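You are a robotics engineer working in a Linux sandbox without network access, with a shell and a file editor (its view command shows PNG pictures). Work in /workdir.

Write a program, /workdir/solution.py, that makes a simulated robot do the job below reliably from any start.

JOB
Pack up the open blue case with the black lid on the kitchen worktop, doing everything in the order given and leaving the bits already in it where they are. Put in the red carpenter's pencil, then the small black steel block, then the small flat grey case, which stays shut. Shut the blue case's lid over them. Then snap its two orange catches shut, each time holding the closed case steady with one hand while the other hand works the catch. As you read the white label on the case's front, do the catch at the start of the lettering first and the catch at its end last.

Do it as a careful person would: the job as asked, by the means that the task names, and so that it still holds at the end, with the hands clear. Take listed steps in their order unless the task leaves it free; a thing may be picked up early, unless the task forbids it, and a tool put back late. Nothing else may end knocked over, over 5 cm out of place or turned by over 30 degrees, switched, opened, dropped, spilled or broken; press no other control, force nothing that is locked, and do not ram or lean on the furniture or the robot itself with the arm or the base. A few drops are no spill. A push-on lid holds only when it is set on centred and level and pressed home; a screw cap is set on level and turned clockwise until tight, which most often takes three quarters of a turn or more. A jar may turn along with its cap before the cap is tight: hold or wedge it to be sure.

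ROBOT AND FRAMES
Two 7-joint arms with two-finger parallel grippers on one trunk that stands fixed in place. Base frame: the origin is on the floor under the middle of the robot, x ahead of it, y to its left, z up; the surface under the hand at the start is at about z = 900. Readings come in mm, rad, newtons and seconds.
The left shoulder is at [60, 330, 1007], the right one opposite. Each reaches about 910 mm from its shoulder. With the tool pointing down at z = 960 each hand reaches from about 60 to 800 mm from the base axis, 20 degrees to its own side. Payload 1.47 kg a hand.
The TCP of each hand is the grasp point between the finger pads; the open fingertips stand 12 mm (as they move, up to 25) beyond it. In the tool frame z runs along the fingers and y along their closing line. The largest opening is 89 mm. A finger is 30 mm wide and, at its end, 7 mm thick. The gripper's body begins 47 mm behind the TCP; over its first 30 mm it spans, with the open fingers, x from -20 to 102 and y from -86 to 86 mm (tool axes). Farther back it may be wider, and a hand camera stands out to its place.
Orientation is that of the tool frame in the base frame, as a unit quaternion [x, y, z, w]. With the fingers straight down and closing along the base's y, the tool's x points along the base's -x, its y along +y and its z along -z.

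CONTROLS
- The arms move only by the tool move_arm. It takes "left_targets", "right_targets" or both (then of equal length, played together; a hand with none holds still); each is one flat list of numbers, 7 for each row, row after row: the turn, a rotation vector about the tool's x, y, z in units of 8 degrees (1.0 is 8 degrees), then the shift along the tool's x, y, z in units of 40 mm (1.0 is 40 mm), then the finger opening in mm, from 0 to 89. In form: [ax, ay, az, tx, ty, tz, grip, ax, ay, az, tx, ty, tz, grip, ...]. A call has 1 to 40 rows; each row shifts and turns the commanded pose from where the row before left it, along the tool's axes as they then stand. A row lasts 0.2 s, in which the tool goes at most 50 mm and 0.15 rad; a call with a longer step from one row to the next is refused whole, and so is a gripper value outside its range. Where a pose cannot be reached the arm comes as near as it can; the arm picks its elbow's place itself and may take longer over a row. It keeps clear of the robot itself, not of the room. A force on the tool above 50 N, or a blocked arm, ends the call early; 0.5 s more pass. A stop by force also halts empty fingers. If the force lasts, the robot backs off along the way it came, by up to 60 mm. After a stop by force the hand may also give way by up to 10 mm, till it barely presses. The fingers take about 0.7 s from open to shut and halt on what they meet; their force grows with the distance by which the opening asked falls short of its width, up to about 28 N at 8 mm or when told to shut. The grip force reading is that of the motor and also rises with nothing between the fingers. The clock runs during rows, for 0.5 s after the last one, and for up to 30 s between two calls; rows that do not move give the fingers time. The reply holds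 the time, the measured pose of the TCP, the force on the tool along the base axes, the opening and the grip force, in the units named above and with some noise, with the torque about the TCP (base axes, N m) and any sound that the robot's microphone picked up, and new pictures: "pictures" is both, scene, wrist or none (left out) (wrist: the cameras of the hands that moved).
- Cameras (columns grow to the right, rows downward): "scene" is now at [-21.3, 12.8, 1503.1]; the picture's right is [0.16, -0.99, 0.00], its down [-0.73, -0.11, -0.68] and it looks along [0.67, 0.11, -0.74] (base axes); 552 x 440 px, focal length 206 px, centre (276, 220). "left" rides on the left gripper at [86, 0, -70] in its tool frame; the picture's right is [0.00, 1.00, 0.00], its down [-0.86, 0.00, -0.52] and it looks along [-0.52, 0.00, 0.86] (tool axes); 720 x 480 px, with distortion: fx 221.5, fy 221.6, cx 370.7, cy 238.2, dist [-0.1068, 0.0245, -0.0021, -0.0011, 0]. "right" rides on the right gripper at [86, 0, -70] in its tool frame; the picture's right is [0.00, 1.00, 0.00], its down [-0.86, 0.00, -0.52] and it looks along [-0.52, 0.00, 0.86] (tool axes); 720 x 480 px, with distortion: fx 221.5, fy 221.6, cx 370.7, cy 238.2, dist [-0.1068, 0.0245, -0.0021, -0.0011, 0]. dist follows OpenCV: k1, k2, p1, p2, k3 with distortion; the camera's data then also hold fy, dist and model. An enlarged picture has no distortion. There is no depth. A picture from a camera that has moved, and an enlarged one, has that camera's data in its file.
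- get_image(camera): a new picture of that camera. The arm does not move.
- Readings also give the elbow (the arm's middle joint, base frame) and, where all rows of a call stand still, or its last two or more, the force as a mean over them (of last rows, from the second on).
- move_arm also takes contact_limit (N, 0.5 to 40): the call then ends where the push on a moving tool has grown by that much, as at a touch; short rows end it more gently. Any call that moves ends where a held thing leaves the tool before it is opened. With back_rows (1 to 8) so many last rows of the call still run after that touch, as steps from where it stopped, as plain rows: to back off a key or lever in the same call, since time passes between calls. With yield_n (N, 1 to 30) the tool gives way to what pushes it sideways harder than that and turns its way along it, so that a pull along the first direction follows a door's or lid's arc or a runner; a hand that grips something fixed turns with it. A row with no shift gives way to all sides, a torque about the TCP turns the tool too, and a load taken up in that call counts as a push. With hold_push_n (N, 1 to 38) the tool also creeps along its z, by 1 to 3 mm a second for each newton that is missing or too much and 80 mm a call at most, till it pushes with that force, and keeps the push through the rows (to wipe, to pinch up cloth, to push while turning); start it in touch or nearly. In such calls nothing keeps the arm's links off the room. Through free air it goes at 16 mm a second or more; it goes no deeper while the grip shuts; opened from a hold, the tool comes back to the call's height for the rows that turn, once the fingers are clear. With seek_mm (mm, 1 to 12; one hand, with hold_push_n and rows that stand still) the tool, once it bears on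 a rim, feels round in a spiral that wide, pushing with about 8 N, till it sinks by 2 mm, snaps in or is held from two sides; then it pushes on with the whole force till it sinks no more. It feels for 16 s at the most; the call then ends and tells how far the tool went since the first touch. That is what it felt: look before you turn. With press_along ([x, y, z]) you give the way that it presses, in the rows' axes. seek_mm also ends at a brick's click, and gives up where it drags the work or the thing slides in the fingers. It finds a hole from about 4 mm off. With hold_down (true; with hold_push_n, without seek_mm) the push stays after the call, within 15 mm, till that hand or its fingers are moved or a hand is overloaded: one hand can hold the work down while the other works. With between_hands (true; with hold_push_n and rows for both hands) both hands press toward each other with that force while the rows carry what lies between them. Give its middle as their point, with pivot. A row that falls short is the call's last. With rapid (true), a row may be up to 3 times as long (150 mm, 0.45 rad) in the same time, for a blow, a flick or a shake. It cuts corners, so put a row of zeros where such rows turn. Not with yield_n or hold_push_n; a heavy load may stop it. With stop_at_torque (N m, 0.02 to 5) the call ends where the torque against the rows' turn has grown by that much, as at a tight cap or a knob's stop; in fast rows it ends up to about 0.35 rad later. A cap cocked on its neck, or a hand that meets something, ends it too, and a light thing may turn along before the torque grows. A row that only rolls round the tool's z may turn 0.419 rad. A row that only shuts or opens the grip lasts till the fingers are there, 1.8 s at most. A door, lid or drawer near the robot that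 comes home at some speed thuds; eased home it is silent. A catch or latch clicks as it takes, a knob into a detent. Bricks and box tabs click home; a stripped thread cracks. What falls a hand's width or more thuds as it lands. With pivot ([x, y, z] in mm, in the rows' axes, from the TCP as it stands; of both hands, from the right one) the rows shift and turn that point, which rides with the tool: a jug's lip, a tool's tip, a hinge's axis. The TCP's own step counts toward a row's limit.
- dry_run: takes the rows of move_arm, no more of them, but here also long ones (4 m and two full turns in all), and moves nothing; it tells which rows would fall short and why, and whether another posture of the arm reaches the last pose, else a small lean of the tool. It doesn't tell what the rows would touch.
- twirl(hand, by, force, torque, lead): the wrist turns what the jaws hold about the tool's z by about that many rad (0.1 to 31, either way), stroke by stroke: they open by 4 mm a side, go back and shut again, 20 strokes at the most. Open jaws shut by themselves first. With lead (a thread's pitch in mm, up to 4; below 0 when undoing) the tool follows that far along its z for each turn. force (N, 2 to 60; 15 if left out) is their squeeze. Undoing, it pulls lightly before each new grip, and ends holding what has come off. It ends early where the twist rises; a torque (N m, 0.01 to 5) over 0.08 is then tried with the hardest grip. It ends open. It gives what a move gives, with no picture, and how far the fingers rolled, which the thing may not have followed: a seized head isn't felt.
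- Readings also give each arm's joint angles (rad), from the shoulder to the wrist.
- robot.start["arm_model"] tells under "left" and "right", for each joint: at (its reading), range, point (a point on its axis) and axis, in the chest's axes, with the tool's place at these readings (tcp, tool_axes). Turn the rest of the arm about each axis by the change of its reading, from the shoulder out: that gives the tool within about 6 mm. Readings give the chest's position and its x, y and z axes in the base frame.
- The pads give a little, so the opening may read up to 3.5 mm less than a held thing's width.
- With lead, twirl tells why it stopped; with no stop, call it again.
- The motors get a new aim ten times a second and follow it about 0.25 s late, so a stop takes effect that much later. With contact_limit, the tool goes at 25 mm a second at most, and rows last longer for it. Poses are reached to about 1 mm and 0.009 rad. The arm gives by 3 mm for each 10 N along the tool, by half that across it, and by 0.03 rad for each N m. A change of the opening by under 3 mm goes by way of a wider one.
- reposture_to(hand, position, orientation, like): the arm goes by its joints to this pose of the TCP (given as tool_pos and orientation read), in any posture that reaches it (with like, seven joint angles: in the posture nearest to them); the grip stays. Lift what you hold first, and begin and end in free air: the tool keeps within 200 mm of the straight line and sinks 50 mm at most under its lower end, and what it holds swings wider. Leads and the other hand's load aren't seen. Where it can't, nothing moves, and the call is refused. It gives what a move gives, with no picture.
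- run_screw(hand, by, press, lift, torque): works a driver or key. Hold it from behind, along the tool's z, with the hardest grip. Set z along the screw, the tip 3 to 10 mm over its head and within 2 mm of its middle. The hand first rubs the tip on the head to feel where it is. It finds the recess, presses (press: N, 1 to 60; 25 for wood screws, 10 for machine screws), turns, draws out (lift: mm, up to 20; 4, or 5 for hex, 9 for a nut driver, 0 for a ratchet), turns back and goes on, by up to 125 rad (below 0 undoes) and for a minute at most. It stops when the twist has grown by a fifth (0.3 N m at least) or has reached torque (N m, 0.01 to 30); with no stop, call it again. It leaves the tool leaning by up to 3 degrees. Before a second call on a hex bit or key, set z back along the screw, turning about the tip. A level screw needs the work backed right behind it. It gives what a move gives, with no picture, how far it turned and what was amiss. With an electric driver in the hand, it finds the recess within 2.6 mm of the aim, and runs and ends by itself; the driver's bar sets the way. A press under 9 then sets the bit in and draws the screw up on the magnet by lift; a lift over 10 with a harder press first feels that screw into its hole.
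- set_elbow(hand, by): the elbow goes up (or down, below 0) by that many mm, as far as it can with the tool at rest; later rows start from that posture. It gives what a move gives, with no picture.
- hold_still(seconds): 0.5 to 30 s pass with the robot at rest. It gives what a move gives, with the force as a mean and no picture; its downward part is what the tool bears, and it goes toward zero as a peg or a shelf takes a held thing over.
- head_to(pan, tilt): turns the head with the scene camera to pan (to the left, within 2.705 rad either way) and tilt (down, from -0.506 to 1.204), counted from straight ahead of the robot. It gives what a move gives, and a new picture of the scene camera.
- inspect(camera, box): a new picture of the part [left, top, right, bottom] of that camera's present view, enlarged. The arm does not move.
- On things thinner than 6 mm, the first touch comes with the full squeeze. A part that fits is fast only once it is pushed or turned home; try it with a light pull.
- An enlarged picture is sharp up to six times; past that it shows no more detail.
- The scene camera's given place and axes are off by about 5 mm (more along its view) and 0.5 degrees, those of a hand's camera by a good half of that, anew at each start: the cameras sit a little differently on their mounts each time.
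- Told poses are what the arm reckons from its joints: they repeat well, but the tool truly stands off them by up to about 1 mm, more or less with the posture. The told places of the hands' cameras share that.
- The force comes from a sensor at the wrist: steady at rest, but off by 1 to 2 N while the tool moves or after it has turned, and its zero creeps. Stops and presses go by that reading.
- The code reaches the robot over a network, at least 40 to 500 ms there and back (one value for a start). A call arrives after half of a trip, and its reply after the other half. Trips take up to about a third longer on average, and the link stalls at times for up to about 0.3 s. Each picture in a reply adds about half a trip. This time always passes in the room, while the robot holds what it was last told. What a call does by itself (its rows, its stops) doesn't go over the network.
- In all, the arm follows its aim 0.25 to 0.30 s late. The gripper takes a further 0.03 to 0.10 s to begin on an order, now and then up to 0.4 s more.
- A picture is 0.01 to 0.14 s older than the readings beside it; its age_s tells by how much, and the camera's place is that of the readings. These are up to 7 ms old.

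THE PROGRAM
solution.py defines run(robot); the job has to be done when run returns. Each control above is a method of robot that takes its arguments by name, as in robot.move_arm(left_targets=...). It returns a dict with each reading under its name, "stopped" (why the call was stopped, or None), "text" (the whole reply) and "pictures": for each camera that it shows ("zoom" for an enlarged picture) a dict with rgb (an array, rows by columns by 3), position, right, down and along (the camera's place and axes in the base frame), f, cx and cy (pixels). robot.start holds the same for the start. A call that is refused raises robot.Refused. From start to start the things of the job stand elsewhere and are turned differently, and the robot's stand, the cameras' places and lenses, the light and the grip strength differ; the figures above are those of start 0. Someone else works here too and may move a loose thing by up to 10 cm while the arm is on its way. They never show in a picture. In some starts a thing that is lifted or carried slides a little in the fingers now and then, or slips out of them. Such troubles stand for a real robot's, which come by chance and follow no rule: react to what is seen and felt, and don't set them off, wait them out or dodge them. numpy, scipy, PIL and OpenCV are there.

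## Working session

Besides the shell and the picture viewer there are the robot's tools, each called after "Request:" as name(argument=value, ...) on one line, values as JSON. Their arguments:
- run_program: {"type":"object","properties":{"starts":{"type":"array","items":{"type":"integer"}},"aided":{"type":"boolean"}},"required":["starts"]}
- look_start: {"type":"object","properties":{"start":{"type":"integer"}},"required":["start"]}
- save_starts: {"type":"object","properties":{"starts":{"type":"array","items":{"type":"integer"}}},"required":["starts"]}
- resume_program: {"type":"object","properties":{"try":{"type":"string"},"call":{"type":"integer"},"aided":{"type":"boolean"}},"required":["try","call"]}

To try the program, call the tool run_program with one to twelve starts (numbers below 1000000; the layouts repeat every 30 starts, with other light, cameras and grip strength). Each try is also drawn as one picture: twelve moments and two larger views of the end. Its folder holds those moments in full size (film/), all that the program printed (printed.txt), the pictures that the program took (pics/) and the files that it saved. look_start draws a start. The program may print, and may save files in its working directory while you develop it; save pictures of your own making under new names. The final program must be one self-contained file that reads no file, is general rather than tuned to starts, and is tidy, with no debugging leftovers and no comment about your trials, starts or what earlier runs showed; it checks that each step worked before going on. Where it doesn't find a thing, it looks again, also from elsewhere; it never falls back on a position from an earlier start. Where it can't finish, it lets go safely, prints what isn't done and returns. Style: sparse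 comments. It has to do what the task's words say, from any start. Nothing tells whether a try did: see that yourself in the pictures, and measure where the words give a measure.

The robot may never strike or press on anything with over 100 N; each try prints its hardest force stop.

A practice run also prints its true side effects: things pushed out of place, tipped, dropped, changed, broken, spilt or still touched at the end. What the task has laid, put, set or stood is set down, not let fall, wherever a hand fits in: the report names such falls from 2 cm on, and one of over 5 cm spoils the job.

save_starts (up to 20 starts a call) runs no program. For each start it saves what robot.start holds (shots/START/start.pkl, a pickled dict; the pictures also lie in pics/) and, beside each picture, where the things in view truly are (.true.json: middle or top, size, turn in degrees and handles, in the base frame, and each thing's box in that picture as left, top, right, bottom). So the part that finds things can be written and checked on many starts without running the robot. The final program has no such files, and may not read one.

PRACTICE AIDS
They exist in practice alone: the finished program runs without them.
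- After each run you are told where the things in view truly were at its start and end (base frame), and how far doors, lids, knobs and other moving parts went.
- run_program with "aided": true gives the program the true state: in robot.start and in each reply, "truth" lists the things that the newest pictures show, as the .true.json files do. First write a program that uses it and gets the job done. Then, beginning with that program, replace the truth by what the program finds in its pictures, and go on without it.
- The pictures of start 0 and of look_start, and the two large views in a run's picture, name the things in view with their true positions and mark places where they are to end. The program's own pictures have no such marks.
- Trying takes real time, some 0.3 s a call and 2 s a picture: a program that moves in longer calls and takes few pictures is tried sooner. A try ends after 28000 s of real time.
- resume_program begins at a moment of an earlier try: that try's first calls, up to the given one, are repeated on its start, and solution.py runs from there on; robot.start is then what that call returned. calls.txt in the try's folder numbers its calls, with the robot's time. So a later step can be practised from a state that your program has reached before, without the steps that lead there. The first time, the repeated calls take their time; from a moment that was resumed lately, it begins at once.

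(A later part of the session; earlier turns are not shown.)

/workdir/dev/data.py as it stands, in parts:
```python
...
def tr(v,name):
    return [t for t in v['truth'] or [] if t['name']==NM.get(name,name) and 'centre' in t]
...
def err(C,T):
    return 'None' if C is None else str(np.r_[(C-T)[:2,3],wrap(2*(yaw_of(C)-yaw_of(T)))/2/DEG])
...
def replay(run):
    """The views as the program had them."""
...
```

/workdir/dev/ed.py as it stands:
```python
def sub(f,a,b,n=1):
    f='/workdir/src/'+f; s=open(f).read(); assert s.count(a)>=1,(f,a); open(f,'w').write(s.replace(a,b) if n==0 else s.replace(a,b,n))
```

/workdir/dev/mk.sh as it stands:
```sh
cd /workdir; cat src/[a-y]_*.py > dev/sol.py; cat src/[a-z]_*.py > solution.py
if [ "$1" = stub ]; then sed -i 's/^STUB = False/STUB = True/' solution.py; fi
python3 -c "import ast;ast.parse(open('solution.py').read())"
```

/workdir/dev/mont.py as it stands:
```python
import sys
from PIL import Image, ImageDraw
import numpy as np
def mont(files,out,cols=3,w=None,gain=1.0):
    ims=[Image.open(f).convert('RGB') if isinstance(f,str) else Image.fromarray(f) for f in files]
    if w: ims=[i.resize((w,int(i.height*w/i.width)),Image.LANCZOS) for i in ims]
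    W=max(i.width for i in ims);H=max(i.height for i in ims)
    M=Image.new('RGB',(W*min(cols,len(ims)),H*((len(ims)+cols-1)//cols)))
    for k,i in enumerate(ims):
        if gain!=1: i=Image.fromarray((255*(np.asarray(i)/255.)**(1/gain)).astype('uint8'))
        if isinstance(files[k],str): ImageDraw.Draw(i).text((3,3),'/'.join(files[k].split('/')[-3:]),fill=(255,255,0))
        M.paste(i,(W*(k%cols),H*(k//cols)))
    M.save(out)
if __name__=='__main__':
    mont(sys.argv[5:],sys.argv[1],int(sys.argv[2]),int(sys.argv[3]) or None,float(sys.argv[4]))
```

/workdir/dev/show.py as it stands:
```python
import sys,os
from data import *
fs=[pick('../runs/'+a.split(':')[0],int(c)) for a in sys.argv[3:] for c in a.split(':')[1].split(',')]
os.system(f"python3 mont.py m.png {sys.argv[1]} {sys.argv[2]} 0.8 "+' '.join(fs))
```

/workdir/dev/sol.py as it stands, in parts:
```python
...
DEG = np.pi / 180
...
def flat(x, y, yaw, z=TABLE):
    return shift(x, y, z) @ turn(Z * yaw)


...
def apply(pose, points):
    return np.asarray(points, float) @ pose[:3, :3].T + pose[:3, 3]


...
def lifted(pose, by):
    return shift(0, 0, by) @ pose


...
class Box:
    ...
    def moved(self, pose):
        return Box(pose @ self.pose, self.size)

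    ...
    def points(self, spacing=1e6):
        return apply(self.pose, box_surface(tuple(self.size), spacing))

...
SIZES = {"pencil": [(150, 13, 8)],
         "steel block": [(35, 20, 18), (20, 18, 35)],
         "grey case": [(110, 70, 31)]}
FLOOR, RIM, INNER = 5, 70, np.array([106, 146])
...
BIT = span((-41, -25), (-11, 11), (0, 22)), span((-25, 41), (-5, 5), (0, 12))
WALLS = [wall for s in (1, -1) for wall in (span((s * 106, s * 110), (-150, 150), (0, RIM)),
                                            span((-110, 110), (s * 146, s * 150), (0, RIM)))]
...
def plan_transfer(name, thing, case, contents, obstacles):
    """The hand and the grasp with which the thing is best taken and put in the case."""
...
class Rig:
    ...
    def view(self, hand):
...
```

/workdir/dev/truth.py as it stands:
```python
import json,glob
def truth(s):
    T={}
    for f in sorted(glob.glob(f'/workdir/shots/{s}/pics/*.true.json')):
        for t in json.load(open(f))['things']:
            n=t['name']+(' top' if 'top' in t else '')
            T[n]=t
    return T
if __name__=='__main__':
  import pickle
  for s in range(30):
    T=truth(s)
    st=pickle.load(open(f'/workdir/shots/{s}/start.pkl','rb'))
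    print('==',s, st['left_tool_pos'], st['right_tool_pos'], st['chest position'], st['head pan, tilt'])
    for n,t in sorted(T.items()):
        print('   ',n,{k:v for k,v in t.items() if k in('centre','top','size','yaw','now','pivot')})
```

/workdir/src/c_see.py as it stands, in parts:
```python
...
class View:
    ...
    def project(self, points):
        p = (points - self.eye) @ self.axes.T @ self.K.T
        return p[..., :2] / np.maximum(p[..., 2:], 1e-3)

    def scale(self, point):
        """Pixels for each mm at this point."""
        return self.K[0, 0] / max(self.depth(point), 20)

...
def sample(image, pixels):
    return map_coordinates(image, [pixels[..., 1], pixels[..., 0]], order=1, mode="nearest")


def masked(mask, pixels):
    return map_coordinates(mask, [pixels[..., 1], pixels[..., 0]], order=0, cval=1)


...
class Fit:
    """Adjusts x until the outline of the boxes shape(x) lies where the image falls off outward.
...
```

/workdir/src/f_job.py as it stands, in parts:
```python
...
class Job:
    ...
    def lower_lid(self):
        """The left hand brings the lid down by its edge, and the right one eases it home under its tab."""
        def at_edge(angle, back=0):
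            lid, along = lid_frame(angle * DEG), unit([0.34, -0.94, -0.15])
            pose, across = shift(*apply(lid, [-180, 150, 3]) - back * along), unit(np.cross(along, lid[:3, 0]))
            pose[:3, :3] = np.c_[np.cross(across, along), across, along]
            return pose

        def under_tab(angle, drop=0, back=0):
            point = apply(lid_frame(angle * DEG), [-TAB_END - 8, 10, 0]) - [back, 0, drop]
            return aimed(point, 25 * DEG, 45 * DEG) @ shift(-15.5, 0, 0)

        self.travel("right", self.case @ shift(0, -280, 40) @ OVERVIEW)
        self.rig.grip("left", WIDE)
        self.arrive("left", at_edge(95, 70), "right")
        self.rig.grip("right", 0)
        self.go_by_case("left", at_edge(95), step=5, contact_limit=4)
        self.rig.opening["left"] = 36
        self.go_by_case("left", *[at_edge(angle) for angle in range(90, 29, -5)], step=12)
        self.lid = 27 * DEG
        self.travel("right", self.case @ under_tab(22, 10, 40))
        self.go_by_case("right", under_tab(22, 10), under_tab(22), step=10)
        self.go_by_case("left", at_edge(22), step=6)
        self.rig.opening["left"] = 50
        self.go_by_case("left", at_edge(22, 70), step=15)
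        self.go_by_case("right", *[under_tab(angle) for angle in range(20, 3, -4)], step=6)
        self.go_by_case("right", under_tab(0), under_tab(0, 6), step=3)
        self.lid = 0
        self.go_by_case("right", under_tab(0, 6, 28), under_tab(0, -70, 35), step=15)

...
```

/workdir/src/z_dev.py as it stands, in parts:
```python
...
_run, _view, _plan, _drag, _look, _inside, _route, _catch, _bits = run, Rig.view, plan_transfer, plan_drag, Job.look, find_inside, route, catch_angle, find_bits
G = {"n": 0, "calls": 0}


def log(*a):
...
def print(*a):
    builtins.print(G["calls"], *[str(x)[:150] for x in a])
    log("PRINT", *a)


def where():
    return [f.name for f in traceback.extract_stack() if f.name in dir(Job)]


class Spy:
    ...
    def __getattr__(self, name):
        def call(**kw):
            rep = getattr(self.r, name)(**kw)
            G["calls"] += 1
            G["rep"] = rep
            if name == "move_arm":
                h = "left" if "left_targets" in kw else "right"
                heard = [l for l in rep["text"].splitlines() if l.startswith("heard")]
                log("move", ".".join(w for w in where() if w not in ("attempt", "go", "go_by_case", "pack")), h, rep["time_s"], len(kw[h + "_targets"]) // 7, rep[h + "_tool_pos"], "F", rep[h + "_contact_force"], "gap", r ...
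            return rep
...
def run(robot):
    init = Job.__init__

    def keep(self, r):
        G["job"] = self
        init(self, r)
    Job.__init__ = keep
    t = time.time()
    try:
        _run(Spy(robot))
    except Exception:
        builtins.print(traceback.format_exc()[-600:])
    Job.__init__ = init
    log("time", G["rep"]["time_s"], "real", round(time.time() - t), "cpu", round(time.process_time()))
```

```bash
cd /workdir/dev; python3 - <<'E'
from ed import sub
sub('f_job.py','under_tab(0), under_tab(0, 6), step=3)','under_tab(0), under_tab(0, 6), step=1.2)')
sub('z_dev.py','''    Job.__init__ = init
''','''    Job.__init__ = init
    if G["job"].case is not None:
        c = robot.start["pictures"]["scene"]
        d = np.array([c["right"], c["down"], c["along"]]) @ (apply(G["job"].case, [-110, 0, 35]) - c["position"])
        u, v = c["cx"] + c["f"] * d[0] / d[2], c["cy"] + c["f"] * d[1] / d[2]
        z = robot.inspect(camera="scene", box=[int(u - 46), int(v - 23), int(u + 46), int(v + 23)])
        cv2.imwrite("label.png", z["pictures"]["zoom"]["rgb"][..., ::-1])
''')
E
sh mk.sh; cd ..; grep -E 'inside|look seen|look search|PRINT' runs/013_start41/log.txt runs/013_start33/log.txt | grep -v ' move ' | cut -c1-160; grep -E ' snap' runs/014_start79/log.txt | sed 's/| q.*//' | cut -c1-130
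```

```text
runs/013_start41/log.txt:27 look seen_inside.look_down.arrive left case True m1.00 s0.92 lid 95 [ 1.1  0.2 -0.2] 3.7s
runs/013_start41/log.txt:27 inside pencil 1.05 [-29.5  -8.5   9. ]
runs/013_start41/log.txt:30 look search.seen_inside.look_down.arrive right case True m1.00 s0.92 lid 95 [ 1.5 -0.1 -0.3] 3.2s
runs/013_start41/log.txt:30 inside steel block 0 None
runs/013_start41/log.txt:33 look search.look_at left case True m1.00 s0.53 lid 95 [ 1.5 -0.1 -0.3] 5.3s
runs/013_start41/log.txt:36 look search.look_at right case True m0.93 s0.59 lid 95 [ 1.5 -0.1 -0.3] | ste [-0.9 -1.   0.9] 2.8s
runs/013_start41/log.txt:56 look seen_inside.look_down.arrive right case True m1.00 s0.92 lid 95 [ 1.3  0.4 -0.4] 2.3s
runs/013_start41/log.txt:56 inside steel block 1.01 [-25.5 117.   14. ]
runs/013_start41/log.txt:57 look search.seen_inside.look_down.arrive right case True m1.00 s0.91 lid 95 [ 0.6  0.1 -0.4] 0.6s
runs/013_start41/log.txt:57 inside grey case 0 None
runs/013_start41/log.txt:60 look search.look_at left case True m1.00 s0.53 lid 95 [ 0.6  0.1 -0.4] 1.0s
runs/013_start41/log.txt:63 look search.look_at right case True m0.90 s0.58 lid 95 [ 0.6  0.1 -0.4] 0.3s
runs/013_start41/log.txt:66 look search.look_at left case True m1.00 s0.41 lid 95 [ 0.6  0.1 -0.4] 0.9s
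runs/013_start41/log.txt:69 look search.look_at right case True m1.00 s0.55 lid 95 [ 0.6  0.1 -0.4] | gre [ 1.9  4.  -0.1] 0.7s
runs/013_start41/log.txt:85 look seen_inside.look_down.arrive right case True m1.00 s0.92 lid 95 [ 2.   0.1 -0.3] 0.3s
runs/013_start41/log.txt:85 inside grey case 0.58 [-68.  -37.   42.5]
runs/013_start41/log.txt:142 PRINT The case is packed and latched.
runs/013_start33/log.txt:29 look seen_inside.look_down.arrive left case True m1.00 s0.91 lid 95 [0.5 0.4 0.1] 1.2s
runs/013_start33/log.txt:29 inside pencil 1.05 [-29.  -6.   9.]
runs/013_start33/log.txt:32 look search.seen_inside.look_down.arrive right case True m1.00 s0.91 lid 95 [1.  2.1 0.1] 1.6s
runs/013_start33/log.txt:32 inside steel block 0 None
runs/013_start33/log.txt:35 look search.look_at left case True m1.00 s0.63 lid 95 [1.  2.1 0.1] 2.9s
runs/013_start33/log.txt:38 look search.look_at right case True m1.00 s0.54 lid 95 [1.  2.1 0.1] | ste [ 1.9 -1.3 -3.8] | gre [ 2.8 -2.4  1.2] 2.4s
runs/013_start33/log.txt:57 look seen_inside.look_down.arrive right case True m1.00 s0.91 lid 95 [0.8 2.3 0.2] 1.0s
runs/013_start33/log.txt:57 inside steel block 0.67 [-82.5  17.   14. ]
runs/013_start33/log.txt:73 look seen_inside.look_down.arrive right case True m1.00 s0.91 lid 95 [0.8 2.6 0.2] 0.5s
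runs/013_start33/log.txt:73 inside grey case 1.24 [ -8.  -43.5  32.5]
runs/013_start33/log.txt:130 PRINT The case is packed and latched.
84 move snap.arrive.travel right 207.1 8 [564.8, -35.7, 1044.6] F [0.2, -0.2, 0.3] gap 0.0  
85 look snap.arrive right case True m0.99 s0.52 lid 0 [ 0.3 -1.2 -0.3] 0.1s
86 move snap right 208.8 3 [564.6, -36.0, 1018.4] F [-0.1, 0.1, -0.4] gap 0.0  
87 move snap right 211.4 12 [565.4, -35.8, 1006.4] F [-0.2, -0.1, 0.6] gap 0.0 STOP stopped in row 9 (right hand): the force on th
88 move snap right 213.1 5 [565.4, -35.9, 1006.2] F [-6.3, -4.1, 20.3] gap 0.0  
89 move snap.travel left 215.7 9 [425.7, 154.6, 1051.5] F [0.2, -1.1, -0.5] gap 0.0  
91 move snap left 218.6 9 [441.2, 154.7, 971.7] F [0.1, -0.6, 0.0] gap 0.0  
92 move snap left 220.3 5 [453.0, 154.5, 977.1] F [0.1, 0.1, -0.1] gap 0.0  
93 move snap left 221.8 3 [457.3, 154.7, 984.1] F [-0.9, 0.2, -0.1] gap 0.0  
94 move snap left 223.2 3 [463.8, 154.5, 989.3] F [-0.5, 0.3, 0.0] gap 0.0  
95 move snap left 224.4 2 [468.9, 154.6, 992.1] F [-0.7, -0.4, -0.2] gap 0.0  
96 move snap left 225.3 1 [471.6, 154.8, 993.5] F [-0.5, 0.1, -0.1] gap 0.0  
97 move snap left 226.3 1 [473.9, 154.4, 993.3] F [-0.1, -0.1, -0.2] gap 0.0 heard: click  
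98 move snap left 229.0 10 [425.8, 155.2, 1051.8] F [-0.2, 0.2, -0.1] gap 0.0  
100 move snap right 231.0 5 [564.8, -36.0, 1049.7] F [0.0, -0.2, 0.1] gap 0.0  
101 move snap right 232.2 2 [564.6, -36.3, 1063.6] F [0.4, -0.2, -0.3] gap 0.0  
102 move snap.park.travel right 236.0 14 [400.9, -420.1, 1147.7] F [-0.1, -0.4, -0.2] gap 0.0  
103 move snap.arrive.travel left 238.8 6 [565.5, 135.3, 1043.8] F [-0.2, 0.4, 0.0] gap 0.0  
104 look snap.arrive left case True m0.96 s0.50 lid 0 [-0.7 -1.2 -0.3] 0.2s
105 move snap left 240.6 3 [566.0, 134.0, 1018.8] F [-0.2, 0.1, 0.1] gap 0.0  
106 move snap left 243.1 12 [566.2, 133.8, 1007.0] F [-0.2, 0.2, 0.2] gap 0.0 STOP stopped in row 9 (left hand): the force on the 
107 move snap left 244.9 5 [566.2, 134.0, 1006.8] F [-7.9, 3.5, 20.7] gap 0.0  
108 move snap.travel right 248.7 11 [426.1, -58.8, 1051.6] F [-0.2, -0.4, -0.2] gap 0.0  
110 move snap right 252.3 9 [440.4, -59.5, 971.8] F [0.1, -0.2, -0.1] gap 0.0  
111 move snap right 254.0 5 [452.3, -58.9, 976.3] F [-0.1, -0.2, 0.0] gap 0.0  
112 move snap right 255.5 4 [457.3, -58.8, 983.7] F [-0.6, 0.0, -0.4] gap 0.0  
113 move snap right 256.9 3 [463.5, -59.5, 990.4] F [0.0, 0.2, -0.3] gap 0.0  
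114 move snap right 258.0 2 [468.2, -58.8, 991.4] F [-0.6, -0.2, -0.6] gap 0.0  
115 move snap right 259.2 2 [471.3, -59.1, 993.0] F [-0.5, 0.3, -0.2] gap 0.0  
116 move snap right 260.1 1 [473.8, -59.1, 994.2] F [0.0, -0.2, 0.2] gap 0.0  
117 move snap right 261.1 1 [476.7, -59.1, 994.6] F [-0.1, -0.4, 0.0] gap 0.0 heard: click  
118 move snap right 263.9 10 [424.9, -58.2, 1051.6] F [-0.2, 0.0, -0.2] gap 0.0  
120 move snap left 266.0 5 [564.8, 133.9, 1050.7] F [-0.2, 0.3, -0.5] gap 0.0  
121 move snap left 267.1 2 [566.0, 134.3, 1063.4] F [0.0, 0.2, -0.2] gap 0.0  
```

```bash
cd /workdir/dev; python3 - <<'E'
from ed import sub
sub('z_dev.py','''            rep = getattr(self.r, name)(**kw)
''','''            cut = False
            if name == "move_arm" and "put" in where() and "travel" in where():
                key, thing = next(iter(kw)), G["job"].transfer[0]
                rows = np.reshape(kw[key], (-1, 7))
                if len(rows) > 8 and INJECT.get(thing):
                    lo, hi = INJECT[thing].pop(0)
                    k = int(np.random.default_rng(int(abs(rows.sum()) * 1e4)).uniform(lo, hi) * len(rows))
                    rows = np.vstack([rows[:k + 2], np.zeros((7, 7))])
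                    rows[k:k + 4, 6] = min(89, G["job"].transfer[2].width + 25)
                    kw[key], cut = rows.ravel().tolist(), True
            rep = getattr(self.r, name)(**kw)
            if cut:
                rep["stopped"] = "INJECTED"
''')
sub('z_dev.py','''G = {"n": 0, "calls": 0}
''','''G = {"n": 0, "calls": 0}
INJECT = {}
''')
E
cat > mk.sh <<'E'
cd /workdir; cat src/[a-y]_*.py > dev/sol.py; cat src/[a-z]_*.py > solution.py
if [ -n "$1" ]; then echo "INJECT = $1" >> solution.py; fi
python3 -c "import ast;ast.parse(open('solution.py').read())"
E
sh mk.sh '{"steel block": [(0.1,0.35),(0.1,0.5),(0.5,0.9)]}'
cat > room.py <<'E'
from sol import *
rng=np.random.default_rng(0); C=flat(540,0,0); bad=0
bits=[p.moved(flat(u,v,np.pi/2,FLOOR)) for u in(-55,0,55) for v in(-60,60) for p in BIT]
grey=Box(flat(520,-300,np.pi/2,915.5),(110,76,31)); out=[]
for i in range(60):
    pen=Box(flat(rng.choice([-28,27]),-5,np.pi/2,9),(190,13,8))
    b=Box(flat(rng.uniform(-85,85),rng.uniform(-125,125),rng.uniform(0,3),rng.choice([14,26,26,36])),(35,20,18))
    h,g=plan_transfer('grey case',grey,C,bits+[pen,b],[w.moved(C) for w in WALLS])
    out.append(g.info[2] if g else None)
    if not g: print(b.centre.round())
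print(sorted(float(o) for o in out if o is not None)[:10])
E
OMP_NUM_THREADS=1 python3 room.py
```

```text
[0.3, 0.3, 0.3, 0.3, 0.3, 0.3, 0.3, 0.3, 0.3, 0.3]
```

Request:
run_program(starts=[61,64,65,72,109,111], aided=true)

```text
start 61: the program ran to its end; ended at 319 s after 135 calls; force stops 0; side effects: none; picture: runs/016_start61/film.png
truly, at the start (base frame, mm): carpenter pencil middle [616.0, 377.0, 904.0], turned -13.0 degrees; boring bit case top [455.0, 7.0, 905.0], turned -93.0 degrees; steel spacer middle [446.0, -367.0, 909.0], turned 22.0 degrees; driver bit case middle [480.0, -220.0, 911.0], turned -90.0 degrees; boring bit case lid middle [577.0, 0.0, 1085.0], turned to 95.0 degrees (shut 0.0, open 105.0); boring bit case middle [455.0, 7.0, 935.0], turned -93.0 degrees; left case catch middle [329.0, 111.0, 966.0], turned to 45.0 degrees (shut 0.0, open 80.0); right case catch middle [318.0, -81.0, 966.0], turned to 45.0 degrees (shut 0.0, open 80.0); screw clamp middle [599.0, 338.0, 1471.0], turned -90.0 degrees; boring bit middle [404.0, 69.0, 916.0], turned -89.0 degrees; boring bit middle [396.0, -50.0, 916.0], turned -95.0 degrees; driver bit case catch middle [443.0, -220.0, 928.0], turned to -0.0 degrees (shut 0.0, open 80.0); boring bit middle [458.0, 65.0, 916.0], turned -92.0 degrees; driver bit case lid middle [480.0, -220.0, 929.0], turned to -0.0 degrees (shut 0.0, open 105.0); boring bit middle [451.0, -53.0, 916.0], turned -95.0 degrees
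truly, at the end (base frame, mm): boring bit case lid middle [455.0, 7.0, 977.0], turned to -0.0 degrees (shut 0.0, open 105.0); boring bit case middle [456.0, 7.0, 935.0], turned -93.0 degrees; left case catch middle [348.0, 110.0, 973.0], turned to -0.0 degrees (shut 0.0, open 80.0); right case catch middle [337.0, -82.0, 973.0], turned to 0.0 degrees (shut 0.0, open 80.0); screw clamp middle [599.0, 338.0, 1471.0], turned -90.0 degrees
truly, parts that move: boring bit case lid turns from 0 (shut) to 105 (open) degrees: 95 at the start, -0 to 95.1 on the way, -0 at the end; left case catch turns from 0 (shut) to 80 (open) degrees: 45 at the start, 0 to 45.2 on the way, -0 at the end; right case catch turns from 0 (shut) to 80 (open) degrees: 45 at the start, 0 to 45.3 on the way, 0 at the end; driver bit case catch turns from 0 (shut) to 80 (open) degrees: -0 at the start, -0 to -0 on the way, -0 at the end; driver bit case lid turns from 0 (shut) to 105 (open) degrees: -0 at the start, -0 to -0 on the way, -0 at the end; dishwasher start button slides from 0 (shut) to 4 (open) mm: -0 at the start, -0 to -0 on the way, -0 at the end
37 the right hand was stopped: INJECTED
52 the right hand was stopped: INJECTED
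134 The case is packed and latched.

start 64: the program ran to its end; ended at 558 s after 212 calls; force stops 0; side effects: none; picture: runs/016_start64/film.png
truly, at the start (base frame, mm): carpenter pencil middle [684.0, 214.0, 904.0], turned -13.0 degrees; boring bit case top [540.0, -96.0, 905.0], turned -90.0 degrees; steel spacer middle [431.0, -479.0, 909.0], turned -162.0 degrees; driver bit case middle [503.0, -374.0, 911.0], turned 94.0 degrees; boring bit case lid middle [662.0, -96.0, 1085.0], turned to 95.0 degrees (shut 0.0, open 105.0); boring bit case middle [540.0, -96.0, 935.0], turned -90.0 degrees; left case catch middle [408.0, 0.0, 966.0], turned to 45.0 degrees (shut 0.0, open 80.0); right case catch middle [408.0, -192.0, 966.0], turned to 45.0 degrees (shut 0.0, open 80.0); work glove middle [643.0, -199.0, 1463.0]; screw clamp middle [599.0, 338.0, 1471.0], turned -90.0 degrees; boring bit middle [485.0, -37.0, 916.0], turned -86.0 degrees
truly, at the end (base frame, mm): carpenter pencil middle [512.0, -113.0, 909.0], turned -90.0 degrees; boring bit case top [540.0, -96.0, 905.0], turned -90.0 degrees; steel spacer middle [275.0, -339.0, 910.0], turned -125.0 degrees; driver bit case middle [503.0, -374.0, 911.0], turned 94.0 degrees; boring bit case lid middle [662.0, -96.0, 1085.0], turned to 95.1 degrees (shut 0.0, open 105.0); boring bit case middle [540.0, -96.0, 935.0], turned -90.0 degrees; left case catch middle [408.0, 0.0, 966.0], turned to 45.0 degrees (shut 0.0, open 80.0); right case catch middle [408.0, -192.0, 966.0], turned to 45.0 degrees (shut 0.0, open 80.0); driver bit case lid middle [503.0, -374.0, 929.0], turned to -0.0 degrees (shut 0.0, open 105.0); driver bit case catch middle [540.0, -371.0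, 928.0], turned to -0.0 degrees (shut 0.0, open 80.0); screw clamp middle [599.0, 338.0, 1471.0], turned -90.0 degrees; boring bit middle [484.0, -157.0, 916.0], turned -92.0 degrees; boring bit middle [540.0, -156.0, 916.0], turned -92.0 degrees; clamp pad middle [629.0, 338.0, 1455.0], slid to 0.1 (shut -12.0, open 8.0); boring bit middle [596.0, -158.0, 916.0], turned -91.0 degrees; clamp arm middle [591.0, 338.0, 1499.0], slid to 0.0 (shut -31.0, open 55.0)
truly, parts that move: boring bit case lid turns from 0 (shut) to 105 (open) degrees: 95 at the start, 95 to 95.1 on the way, 95.1 at the end; left case catch turns from 0 (shut) to 80 (open) degrees: 45 at the start, 45 to 45 on the way, 45 at the end; right case catch turns from 0 (shut) to 80 (open) degrees: 45 at the start, 45 to 45 on the way, 45 at the end; clamp pad slides from -12 (shut) to 8 (open) mm: 0.1 at the start, 0.1 to 0.1 on the way, 0.1 at the end; driver bit case lid turns from 0 (shut) to 105 (open) degrees: -0 at the start, -0 to -0 on the way, -0 at the end; driver bit case catch turns from 0 (shut) to 80 (open) degrees: -0 at the start, -0 to -0 on the way, -0 at the end; dishwasher start button slides from 0 (shut) to 4 (open) mm: -0 at the start, -0 to -0 on the way, -0 at the end; clamp arm slides from -31 (shut) to 55 (open) mm: 0 at the start, 0 to 0 on the way, 0 at the end
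38 the right hand was stopped: INJECTED
70 the steel block was not found
98 the steel block was not found
126 the steel block was not found
154 the steel block was not found
182 the steel block was not found
210 the steel block was not found
211 Not done: put in the steel block, put in the grey case, shut the lid, snap the left catch, snap the right catch

start 65: the program ran to its end; ended at 473 s after 199 calls; force stops 0; side effects: none; picture: runs/016_start65/film.png
truly, at the start (base frame, mm): carpenter pencil middle [403.0, 272.0, 904.0], turned 164.0 degrees; boring bit case top [472.0, 0.0, 905.0], turned -90.0 degrees; steel spacer middle [444.0, -371.0, 909.0], turned -19.0 degrees; driver bit case middle [482.0, -270.0, 911.0], turned -90.0 degrees; boring bit case lid middle [594.0, 0.0, 1085.0], turned to 95.0 degrees (shut 0.0, open 105.0); boring bit case middle [472.0, 0.0, 935.0], turned -90.0 degrees; left case catch middle [340.0, 96.0, 966.0], turned to 45.0 degrees (shut 0.0, open 80.0); right case catch middle [340.0, -96.0, 966.0], turned to 45.0 degrees (shut 0.0, open 80.0); boring bit middle [416.0, -61.0, 916.0], turned -92.0 degrees; boring bit middle [417.0, 59.0, 916.0], turned -86.0 degrees; driver bit case catch middle [445.0, -270.0, 928.0], turned to -0.0 degrees (shut 0.0, open 80.0); boring bit middle [472.0, -60.0, 916.0], turned -92.0 degrees; work glove middle [693.0, -249.0, 1463.0]; boring bit middle [472.0, 59.0, 916.0], turned -88.0 degrees
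truly, at the end (base frame, mm): carpenter pencil middle [496.0, 4.0, 909.0], turned 90.0 degrees; boring bit case top [472.0, 0.0, 905.0], turned -90.0 degrees; steel spacer middle [470.0, -238.0, 944.0], turned -20.0 degrees; driver bit case middle [482.0, -269.0, 911.0], turned -90.0 degrees; boring bit case lid middle [594.0, 0.0, 1085.0], turned to 95.1 degrees (shut 0.0, open 105.0); boring bit case middle [472.0, 0.0, 935.0], turned -90.0 degrees; left case catch middle [340.0, 96.0, 966.0], turned to 45.0 degrees (shut 0.0, open 80.0); right case catch middle [340.0, -96.0, 966.0], turned to 45.0 degrees (shut 0.0, open 80.0); driver bit case catch middle [445.0, -269.0, 928.0], turned to 0.2 degrees (shut 0.0, open 80.0); driver bit case lid middle [482.0, -269.0, 929.0], turned to -0.0 degrees (shut 0.0, open 105.0); screw clamp middle [649.0, 288.0, 1471.0], turned -90.0 degrees; boring bit middle [416.0, -61.0, 916.0], turned -92.0 degrees; boring bit middle [471.0, -60.0, 916.0], turned -90.0 degrees; clamp pad middle [678.0, 288.0, 1455.0], slid to 0.1 (shut -12.0, open 8.0); boring bit middle [528.0, -62.0, 916.0], turned -91.0 degrees; boring bit middle [417.0, 59.0, 916.0], turned -86.0 degrees
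truly, parts that move: boring bit case lid turns from 0 (shut) to 105 (open) degrees: 95 at the start, 95 to 95.1 on the way, 95.1 at the end; left case catch turns from 0 (shut) to 80 (open) degrees: 45 at the start, 45 to 45 on the way, 45 at the end; right case catch turns from 0 (shut) to 80 (open) degrees: 45 at the start, 45 to 45 on the way, 45 at the end; driver bit case catch turns from 0 (shut) to 80 (open) degrees: -0 at the start, -0 to 0.2 on the way, 0.2 at the end; driver bit case lid turns from 0 (shut) to 105 (open) degrees: -0 at the start, -0 to -0 on the way, -0 at the end; clamp pad slides from -12 (shut) to 8 (open) mm: 0.1 at the start, 0.1 to 0.1 on the way, 0.1 at the end
38 the right hand was stopped: INJECTED
53 the right hand was stopped: INJECTED
85 the steel block was not found
113 the steel block was not found
141 the steel block was not found
169 the steel block was not found
197 the steel block was not found
198 Not done: put in the steel block, put in the grey case, shut the lid, snap the left catch, snap the right catch

start 72: the program ran to its end; ended at 503 s after 210 calls; force stops 0; side effects: none; picture: runs/016_start72/film.png
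truly, at the start (base frame, mm): carpenter pencil middle [536.0, 337.0, 904.0], turned 148.0 degrees; boring bit case top [498.0, 50.0, 905.0], turned -90.0 degrees; steel spacer middle [472.0, -287.0, 909.0], turned -121.0 degrees; driver bit case middle [481.0, -179.0, 911.0], turned 61.0 degrees; boring bit case lid middle [620.0, 50.0, 1085.0], turned to 95.0 degrees (shut 0.0, open 105.0); boring bit case middle [498.0, 50.0, 935.0], turned -90.0 degrees; left case catch middle [366.0, 146.0, 966.0], turned to 45.0 degrees (shut 0.0, open 80.0); right case catch middle [366.0, -46.0, 966.0], turned to 45.0 degrees (shut 0.0, open 80.0); boring bit middle [442.0, -11.0, 916.0], turned -92.0 degrees; boring bit middle [443.0, 109.0, 916.0], turned -86.0 degrees; driver bit case lid middle [481.0, -179.0, 929.0], turned to -0.0 degrees (shut 0.0, open 105.0); boring bit middle [498.0, -10.0, 916.0], turned -92.0 degrees
truly, at the end (base frame, mm): carpenter pencil middle [522.0, 54.0, 909.0], turned 90.0 degrees; boring bit case top [498.0, 50.0, 905.0], turned -90.0 degrees; steel spacer middle [483.0, -166.0, 944.0], turned -108.0 degrees; driver bit case middle [481.0, -179.0, 911.0], turned 61.0 degrees; boring bit case lid middle [620.0, 50.0, 1085.0], turned to 95.1 degrees (shut 0.0, open 105.0); boring bit case middle [498.0, 50.0, 935.0], turned -90.0 degrees; left case catch middle [366.0, 146.0, 966.0], turned to 45.0 degrees (shut 0.0, open 80.0); right case catch middle [366.0, -46.0, 966.0], turned to 45.0 degrees (shut 0.0, open 80.0); driver bit case catch middle [514.0, -197.0, 928.0], turned to -0.0 degrees (shut 0.0, open 80.0); driver bit case lid middle [481.0, -179.0, 929.0], turned to -0.0 degrees (shut 0.0, open 105.0); screw clamp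 middle [699.0, 338.0, 1471.0], turned -90.0 degrees; boring bit middle [443.0, 109.0, 916.0], turned -86.0 degrees; boring bit middle [498.0, 109.0, 916.0], turned -88.0 degrees; boring bit middle [553.0, 109.0, 916.0], turned -91.0 degrees
truly, parts that move: boring bit case lid turns from 0 (shut) to 105 (open) degrees: 95 at the start, 95 to 95.1 on the way, 95.1 at the end; left case catch turns from 0 (shut) to 80 (open) degrees: 45 at the start, 45 to 45 on the way, 45 at the end; right case catch turns from 0 (shut) to 80 (open) degrees: 45 at the start, 45 to 45 on the way, 45 at the end; driver bit case lid turns from 0 (shut) to 105 (open) degrees: -0 at the start, -0 to -0 on the way, -0 at the end; driver bit case catch turns from 0 (shut) to 80 (open) degrees: -0 at the start, -0 to -0 on the way, -0 at the end
36 the right hand was stopped: INJECTED
68 the steel block was not found
96 the steel block was not found
124 the steel block was not found
152 the steel block was not found
180 the steel block was not found
208 the steel block was not found
209 Not done: put in the steel block, put in the grey case, shut the lid, snap the left catch, snap the right catch

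start 109: the program ran to its end; ended at 411 s after 186 calls; force stops 0; side effects: none; picture: runs/016_start109/film.png
truly, at the start (base frame, mm): carpenter pencil middle [631.0, 340.0, 904.0], turned 30.0 degrees; boring bit case top [620.0, 50.0, 905.0], turned -90.0 degrees; steel spacer middle [608.0, -369.0, 909.0], turned -54.0 degrees; driver bit case middle [623.0, -198.0, 911.0], turned 107.0 degrees; boring bit case lid middle [742.0, 50.0, 1085.0], turned to 95.0 degrees (shut 0.0, open 105.0); boring bit case middle [620.0, 50.0, 935.0], turned -90.0 degrees; left case catch middle [488.0, 146.0, 966.0], turned to 45.0 degrees (shut 0.0, open 80.0); right case catch middle [488.0, -46.0, 966.0], turned to 45.0 degrees (shut 0.0, open 80.0); screw clamp middle [649.0, 338.0, 1471.0], turned -90.0 degrees; work glove middle [693.0, -198.0, 1463.0]; clamp arm middle [641.0, 338.0, 1499.0], slid to 0.0 (shut -31.0, open 55.0)
truly, at the end (base frame, mm): boring bit case lid middle [620.0, 50.0, 977.0], turned to -0.0 degrees (shut 0.0, open 105.0); boring bit case middle [621.0, 50.0, 935.0], turned -90.0 degrees; left case catch middle [507.0, 146.0, 973.0], turned to -0.0 degrees (shut 0.0, open 80.0); right case catch middle [507.0, -46.0, 973.0], turned to -0.0 degrees (shut 0.0, open 80.0); screw clamp middle [649.0, 338.0, 1471.0], turned -90.0 degrees; clamp arm middle [641.0, 338.0, 1499.0], slid to 0.0 (shut -31.0, open 55.0)
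truly, parts that move: boring bit case lid turns from 0 (shut) to 105 (open) degrees: 95 at the start, -0 to 95.1 on the way, -0 at the end; left case catch turns from 0 (shut) to 80 (open) degrees: 45 at the start, 0 to 45.2 on the way, -0 at the end; right case catch turns from 0 (shut) to 80 (open) degrees: 45 at the start, -0 to 45.2 on the way, -0 at the end; clamp arm slides from -31 (shut) to 55 (open) mm: 0 at the start, 0 to 0 on the way, 0 at the end; driver bit case lid turns from 0 (shut) to 105 (open) degrees: -0 at the start, -0 to -0 on the way, -0 at the end; driver bit case catch turns from 0 (shut) to 80 (open) degrees: -0 at the start, -0 to -0 on the way, -0 at the end
39 the right hand was stopped: INJECTED
74 the right hand was stopped: INJECTED
89 the right hand was stopped: INJECTED
185 The case is packed and latched.

start 111: the program ran to its end; ended at 453 s after 183 calls; force stops 0; side effects: none; picture: runs/016_start111/film.png
truly, at the start (base frame, mm): carpenter pencil middle [488.0, 395.0, 904.0], turned 102.0 degrees; boring bit case top [480.0, 122.0, 905.0], turned -88.0 degrees; steel spacer middle [485.0, -278.0, 909.0], turned 65.0 degrees; driver bit case middle [496.0, -149.0, 911.0], turned -87.0 degrees; boring bit case lid middle [602.0, 127.0, 1085.0], turned to 95.0 degrees (shut 0.0, open 105.0); boring bit case middle [480.0, 122.0, 935.0], turned -88.0 degrees; left case catch middle [344.0, 213.0, 966.0], turned to 45.0 degrees (shut 0.0, open 80.0); right case catch middle [352.0, 21.0, 966.0], turned to 45.0 degrees (shut 0.0, open 80.0); boring bit middle [427.0, 59.0, 916.0], turned -90.0 degrees; driver bit case catch middle [459.0, -151.0, 928.0], turned to -0.0 degrees (shut 0.0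, open 80.0); driver bit case lid middle [496.0, -149.0, 929.0], turned to -0.0 degrees (shut 0.0, open 105.0); boring bit middle [482.0, 62.0, 916.0], turned -89.0 degrees
truly, at the end (base frame, mm): boring bit case lid middle [480.0, 122.0, 977.0], turned to -0.0 degrees (shut 0.0, open 105.0); boring bit case middle [481.0, 122.0, 935.0], turned -88.0 degrees; left case catch middle [364.0, 214.0, 973.0], turned to -0.0 degrees (shut 0.0, open 80.0); right case catch middle [371.0, 22.0, 973.0], turned to 0.0 degrees (shut 0.0, open 80.0); screw clamp middle [699.0, 388.0, 1471.0], turned -90.0 degrees
truly, parts that move: boring bit case lid turns from 0 (shut) to 105 (open) degrees: 95 at the start, -0 to 95.1 on the way, -0 at the end; left case catch turns from 0 (shut) to 80 (open) degrees: 45 at the start, 0 to 45.2 on the way, -0 at the end; right case catch turns from 0 (shut) to 80 (open) degrees: 45 at the start, 0 to 45.3 on the way, 0 at the end; driver bit case catch turns from 0 (shut) to 80 (open) degrees: -0 at the start, -0 to 0.1 on the way, -0 at the end; driver bit case lid turns from 0 (shut) to 105 (open) degrees: -0 at the start, -0 to -0 on the way, -0 at the end; dishwasher start button slides from 0 (shut) to 4 (open) mm: -0 at the start, -0 to -0 on the way, -0 at the end
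37 the right hand was stopped: INJECTED
52 the right hand was stopped: INJECTED
67 the right hand was stopped: INJECTED
103 the right hand was stopped: stopped in row 8 (right hand): the held thing left the tool; the commanded pose is now the measured one
182 The case is packed and latched.
```

```bash
cd /workdir; awk '$1>=100 && $1<=112' runs/016_start111/log.txt | sed 's/| q.*//' | cut -c1-150; for s in 61 109 111; do echo $s; grep -E -B1 'PRINT the|plan steel|inside steel|drag' runs/016_start$s/log.txt | grep -E 'put.arr|plan|inside st|drag' | sed 's/| q.*//' | cut -c1-100; done; grep -E 'look search' runs/016_start64/log.txt | head -10 | cut -c1-50; cd dev; python3 audit.py '016_*' | sed 's/, / /g'; python3 show.py 2 640 016_start64:44,58 016_start65:59 016_start72:42 2>&1 | tail -1
```

```text
100 move take right 266.8 13 [492.3, -152.5, 936.0] F [0.0, 0.2, 0.0] gap 88.9  
101 move take right 268.5 4 [492.5, -152.7, 928.4] F [0.2, -0.2, 0.1] gap 88.9  
102 move take right 270.6 2 [492.7, -152.6, 928.8] F [0.2, -0.1, 0.3] gap 75.3  
103 move take right 273.6 8 [491.9, -153.0, 1035.7] F [0.1, -0.5, 0.1] gap 0.0 STOP stopped in row 8 (right hand): the held thing left the tool; the c
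103 PRINT the right hand was stopped: stopped in row 8 (right hand): the held thing left the tool; the commanded pose is now the measured one
104 move back_off.withdraw right 275.6 5 [491.9, -153.3, 1035.7] F [0.0, -0.4, 0.3] gap 0.0  
105 move back_off.withdraw right 277.3 4 [492.1, -153.2, 1060.5] F [0.5, -0.2, 0.4] gap 0.0  
106 move back_off.withdraw right 278.5 1 [492.1, -153.2, 1060.5] F [0.2, -0.3, 0.3] gap 0.0  
107 move search.look_at.travel right 283.1 18 [441.8, -153.5, 1079.5] F [0.3, 0.2, 0.2] gap 0.0  
108 move search.look_at right 285.1 2 [441.7, -153.0, 1080.0] F [0.1, 0.1, -0.1] gap 88.9  
109 look search.look_at right case True m0.99 s0.60 lid 95 [ 1.1 -1.   0.7] | gre [ 0.9 -0.2  0.8] 0.6s
109 plan grey case [ 493.9 -155.3  915.5] 99 right (0, 0, 0, 19, 12) 34.2 0.3 0.0
110 move approach.travel right 291.2 19 [494.1, -156.4, 999.2] F [0.3, -0.4, 0.2] gap 88.9  
111 look approach right case False m0.00 s0.33 lid 95 [ 1.1 -1.   0.7] | gre [ 4.  -1.4  0.8] 1.2s
111 plan grey case [ 493.2 -158.5  915.5] 99 right (0, 0, 0, 19, 12) 36.8 0.3 0.0
112 move approach.travel right 294.2 1 [493.0, -158.1, 998.8] F [-0.1, -0.1, 0.4] gap 88.9  
61
27 plan steel block [ 446.6 -361.2  909. ] 28 right (1, 0, 0, 22, 2) 55.3 7.6 3.0
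31 plan steel block [ 444.9 -366.4  909. ] 21 right (1, 0, 0, 22, 2) 59.2 7.6 3.0
37 move put.arrive.travel right 100.5 15 [449.1, -194.6, 1031.0] F [0.0, 0.0, -0.1] gap 0.0 STOP INJ
43 plan steel block [ 511.7 -302.1  909. ] 9 right (1, 0, 0, 22, 2) 16.3 7.6 3.0
46 plan steel block [ 509.9 -301.1  909. ] 3 right (1, 0, 0, 22, 2) 12.9 7.6 3.0
52 move put.arrive.travel right 139.4 19 [457.3, -82.9, 1030.3] F [0.0, 0.0, 0.0] gap 0.0 heard: thu
60 inside steel block 0.96 [  62.  -123.5   14. ]
109
29 plan steel block [ 610.8 -366.8  909. ] 121 right (3, 0, 0, 22, 2) 36.6 6.7 3.0
33 plan steel block [ 608.9 -369.3  909. ] 130 right (3, 0, 0, 22, 2) 36.6 5.4 3.0
39 move put.arrive.travel right 91.7 15 [611.7, -264.7, 1031.0] F [0.1, -0.2, -0.5] gap 0.0 STOP INJ
47 inside steel block 0 None
65 plan steel block [ 716.  -475.9  909. ] -96 right (1, 0, 8, 22, 2) 37.3 5.4 5.0
68 plan steel block [ 718.6 -476.5  909. ] 82 right (3, 0, 8, 22, 2) 37.3 5.4 5.0
74 move put.arrive.travel right 170.6 16 [672.3, -293.5, 1033.7] F [-0.2, -0.1, 0.1] gap 0.0 heard: 
80 plan steel block [ 735.8 -343.6  909. ] 130 right (3, 0, 8, 22, 2) 37.3 5.4 5.0
83 plan steel block [ 735.4 -344.1  909. ] 120 right (3, 0, 8, 22, 2) 37.3 5.4 5.0
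89 move put.arrive.travel right 204.4 23 [650.5, -143.8, 1033.8] F [0.0, 0.2, -0.1] gap 0.0 STOP INJ
95 plan steel block [ 719.3 -185.8  909. ] 132 right (3, 0, 8, 22, 2) 20.7 5.4 5.0
98 plan steel block [ 719.9 -185.5  909. ] 125 right (3, 0, 8, 22, 2) 23.9 5.4 5.0
113 inside steel block 1.05 [   1.5 -117.    14. ]
111
27 plan steel block [ 486.2 -270.1  909. ] 71 right (0, 0, 0, 22, 2) 41.8 3.0 1.9
31 plan steel block [ 483.8 -279.1  909. ] 66 right (0, 0, 0, 22, 2) 47.0 3.0 1.9
37 move put.arrive.travel right 103.4 12 [475.1, -170.3, 1031.8] F [-0.2, -0.3, 0.2] gap 0.0 STOP IN
43 plan steel block [ 514.6 -246.2  909. ] 137 right (0, 0, 0, 22, 2) 12.0 3.0 1.9
46 plan steel block [ 514.1 -248.8  909. ] 142 right (0, 0, 0, 22, 2) 12.4 3.0 1.9
52 move put.arrive.travel right 143.1 12 [502.2, -184.6, 1030.8] F [0.0, -0.2, -0.4] gap 0.0 STOP IN
58 plan steel block [ 479.9 -249.5  909. ] 36 right (1, 0, 0, 22, 2) 10.9 7.3 3.0
61 plan steel block [ 479.  -250.1  909. ] 31 right (1, 0, 0, 22, 2) 13.0 7.3 3.0
67 move put.arrive.travel right 185.8 19 [482.8, 1.7, 1032.3] F [0.0, -0.2, 0.0] gap 0.0 heard: thud
77 inside steel block 0 None
77 plan steel block [ 414.2 -122.8  909. ] 174 right (2, 0, 0, 22, 2) 16.4 3.0 1.9
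80 plan steel block [ 411.  -123.4  909. ] 172 right (2, 0, 0, 22, 2) 16.9 3.0 1.9
96 inside steel block 0.82 [-27.5 -48.5  14. ]
44 look search.look_at right case True m1.00 s0.93
46 look search.seen_inside.look_down.arrive right 
49 look search.look_at left case True m1.00 s0.46 
52 look search.look_at right case True m1.00 s0.81
55 look search.look_at left case True m0.82 s0.58 
58 look search.look_at right case True m0.87 s0.68
61 look search.look_at left case False m0.00 s0.27
64 look search.look_at right case True m1.00 s0.55
67 look search.look_at left case False m0.00 s0.35
70 look search.look_at right case True m0.88 s0.44
016_start109 bits 1 0 [-29 7 9 180] [1 -119 14 90] [-34 -36 26 90] in 1.1 0 1.05 0.84 ['thud '] 2 catch 45 0 50 0 put.arrive.travel put.arrive.travel put.arrive.travel
016_start111 bits 1 0 [26 9 9 180] [-28 -50 15 -90] [-35 74 26 -90] in 1.13 0 0.82 1.16 ['thud '] 2 catch 50 0 50 0 put.arrive.travel put.arrive.travel put.arrive.travel
016_start61 bits 1 1 [-28 -14 9 0] [62 -130 15 101] [-40 -38 26 269] in 1.08 0.96 1.22 ['thud '] 2 catch 50 0 50 0 put.arrive.travel put.arrive.travel
016_start64 bits 0 0 [-28 -17 9 0] [-265 -243 10 -35] [-37 -278 11 184] in 1.09 0 0 0 0 0 0 [] 0 catch put.arrive.travel
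016_start65 bits 1 2 [24 4 9 180] [-2 -238 44 70] [10 -269 11 0] in 1.15 0 0 0 0 0 [] 0 catch put.arrive.travel put.arrive.travel
016_start72 bits 0 0 [24 4 9 180] [-15 -216 44 -18] [-17 -229 11 151] in 1.18 0 0 0 0 0 0 [] 0 catch put.arrive.travel
```

View /workdir/dev/m.png

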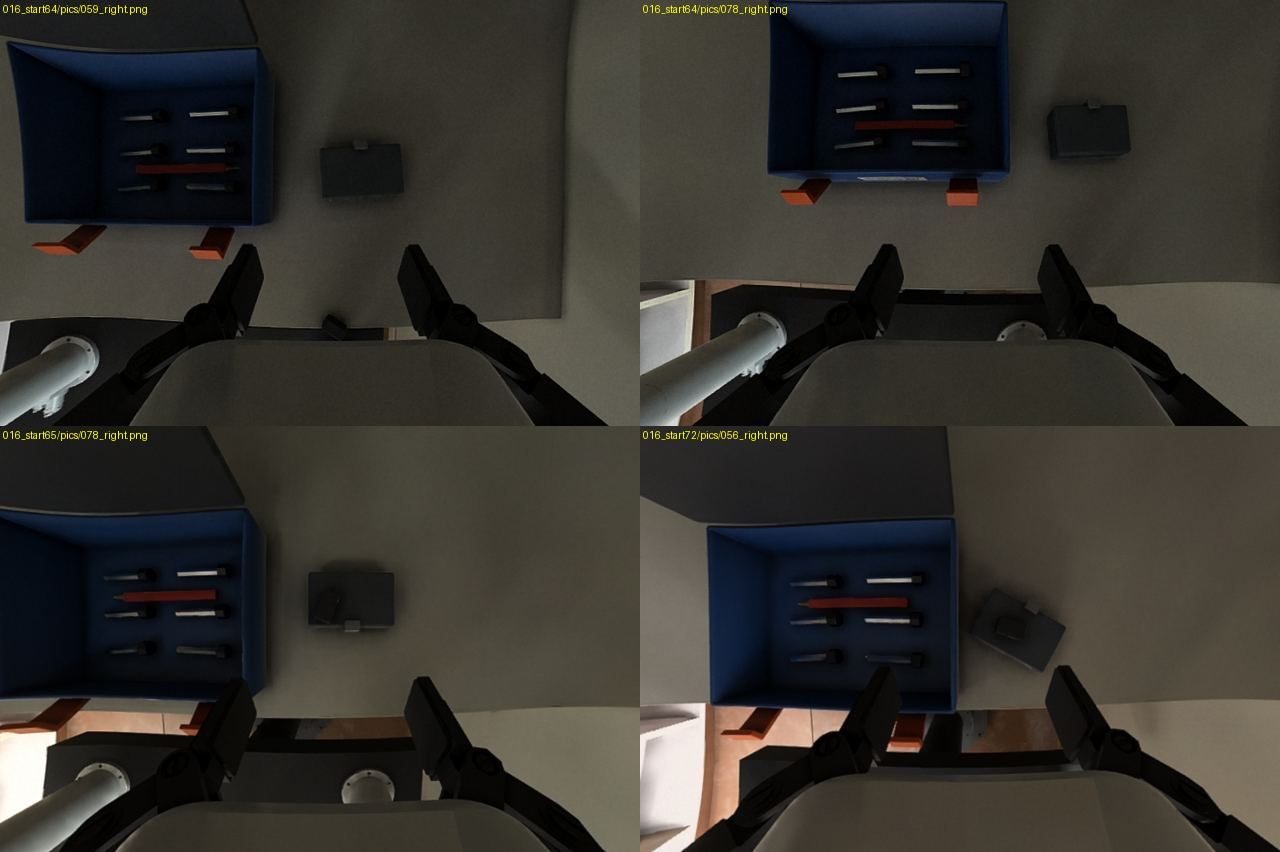

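```bash
cd /workdir/dev; cat > g1.py <<'E'
from data import *
import sys
np.set_printoptions(precision=2)
def on_top(view, support):
    size = SIZES["steel block"][0]
    top = Box(lifted(support.pose, support.size[2] / 2 + size[2] / 2), support.size * [0.9, 0.8, 0.01]).points(3)
    shade = sample(cv2.GaussianBlur(view.dark, (0, 0), 6 * view.scale(support.centre)), view.project(top))
    x, y, z = top[shade.argmax()]
    fit = max((Fit(view, view.dark, lambda v: [Box(flat(*v, z), size)], [x, y, yaw], 10, view.hidden, least=0.08)
               for yaw in np.arange(4) * np.pi / 4), key=lambda f: f.match*f.contrast**.25)
    return fit, shade.max() - np.median(shade)
neg=[]
for run in sorted(glob.glob('../runs/016_*')+glob.glob('../runs/01[34]_*')):
    seen=[]
    for v,w in replay(run):
        g,b=tr(v,'grey case'),tr(v,'steel block')
        if not g or v['case'] is None or v['held'] or 'grey case' in v['packed']: continue
        G=Box(flat(*g[0]['centre'][:2],g[0]['yaw']*DEG,915.5),(110,76,31)); d=np.linalg.norm(G.centre-w.eye)
        if d>350 or masked(w.hidden,w.project(G.points(10))).mean()>.1 or g[0]['centre'][2]>915: continue
        f,s=on_top(w,G)
        if b and b[0]['centre'][2]>940:
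            if any(np.linalg.norm(e-w.eye)<10 for e in seen): continue
            seen.append(w.eye); print(v['id'],round(d),np.array([s,f.match,f.seen,f.contrast]),err(f.boxes[0].pose,flat(*b[0]['centre'][:2],b[0]['yaw']*DEG)))
        else: neg.append([s,f.match,f.seen,f.contrast,d])
neg=np.array(neg); print(len(neg)); print(np.percentile(neg,[50,90,99,100],0)); print(neg[(neg[:,0]>.15)&(neg[:,1]>.7)])
E
OMP_NUM_THREADS=1 python3 g1.py; python3 -c "
from truth import truth
T=truth(1)
for k in T:
    if 'driver' in k: print(T[k])"
```

```text
016_start65/078_right 267 [0.38 0.73 1.   0.22] [ -2.09   4.18 -85.53]
016_start65/095_right 286 [0.43 0.65 1.   0.24] [ -8.4    6.87 -70.97]
016_start65/102_right 338 [1.07 1.   1.   0.56] [1.16 3.96 2.55]
016_start72/056_right 274 [0.39 0.97 1.   0.18] [ 4.6   1.13 -1.55]
016_start72/059_right 341 [1.15 0.72 1.   0.22] [  3.4   28.86 -73.8 ]
016_start72/075_right 283 [0.4  0.97 1.   0.2 ] [2.76 2.46 0.87]
114
[[  0.17   0.51   1.     0.1  275.67]
 [  0.38   0.61   1.     0.36 344.34]
 [  0.7    0.68   1.     0.64 346.52]
 [  0.74   0.78   1.     0.68 348.66]]
[[  0.58   0.78   0.14   0.28 286.87]]
{'name': 'driver bit case', 'centre': [480.0, -220.0, 911.0], 'size': [110.0, 70.0, 23.0], 'yaw': -90.0, 'tilt': 0, 'foot_top_z': [900.0, 923.0], 'box': [337, 216, 380, 238]}
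{'name': 'driver bit case catch', 'centre': [443.0, -220.0, 928.0], 'handles': [[441.0, -220.0, 936.0]], 'moves': 'turns', 'axis': [0.0, -1.0, 0.0], 'pivot': [442.0, -220.0, 910.0], 'now': -0.0, 'shut_open': [0.0, 80.0], 'box': [357, 228, 365, 238]}
{'name': 'driver bit case lid', 'centre': [480.0, -220.0, 929.0], 'handles': [[447.0, -255.0, 930.0]], 'moves': 'turns', 'axis': [0.0, 1.0, 0.0], 'pivot': [515.0, -220.0, 926.0], 'now': -0.0, 'shut_open': [0.0, 105.0], 'box': [339, 213, 381, 233]}
```

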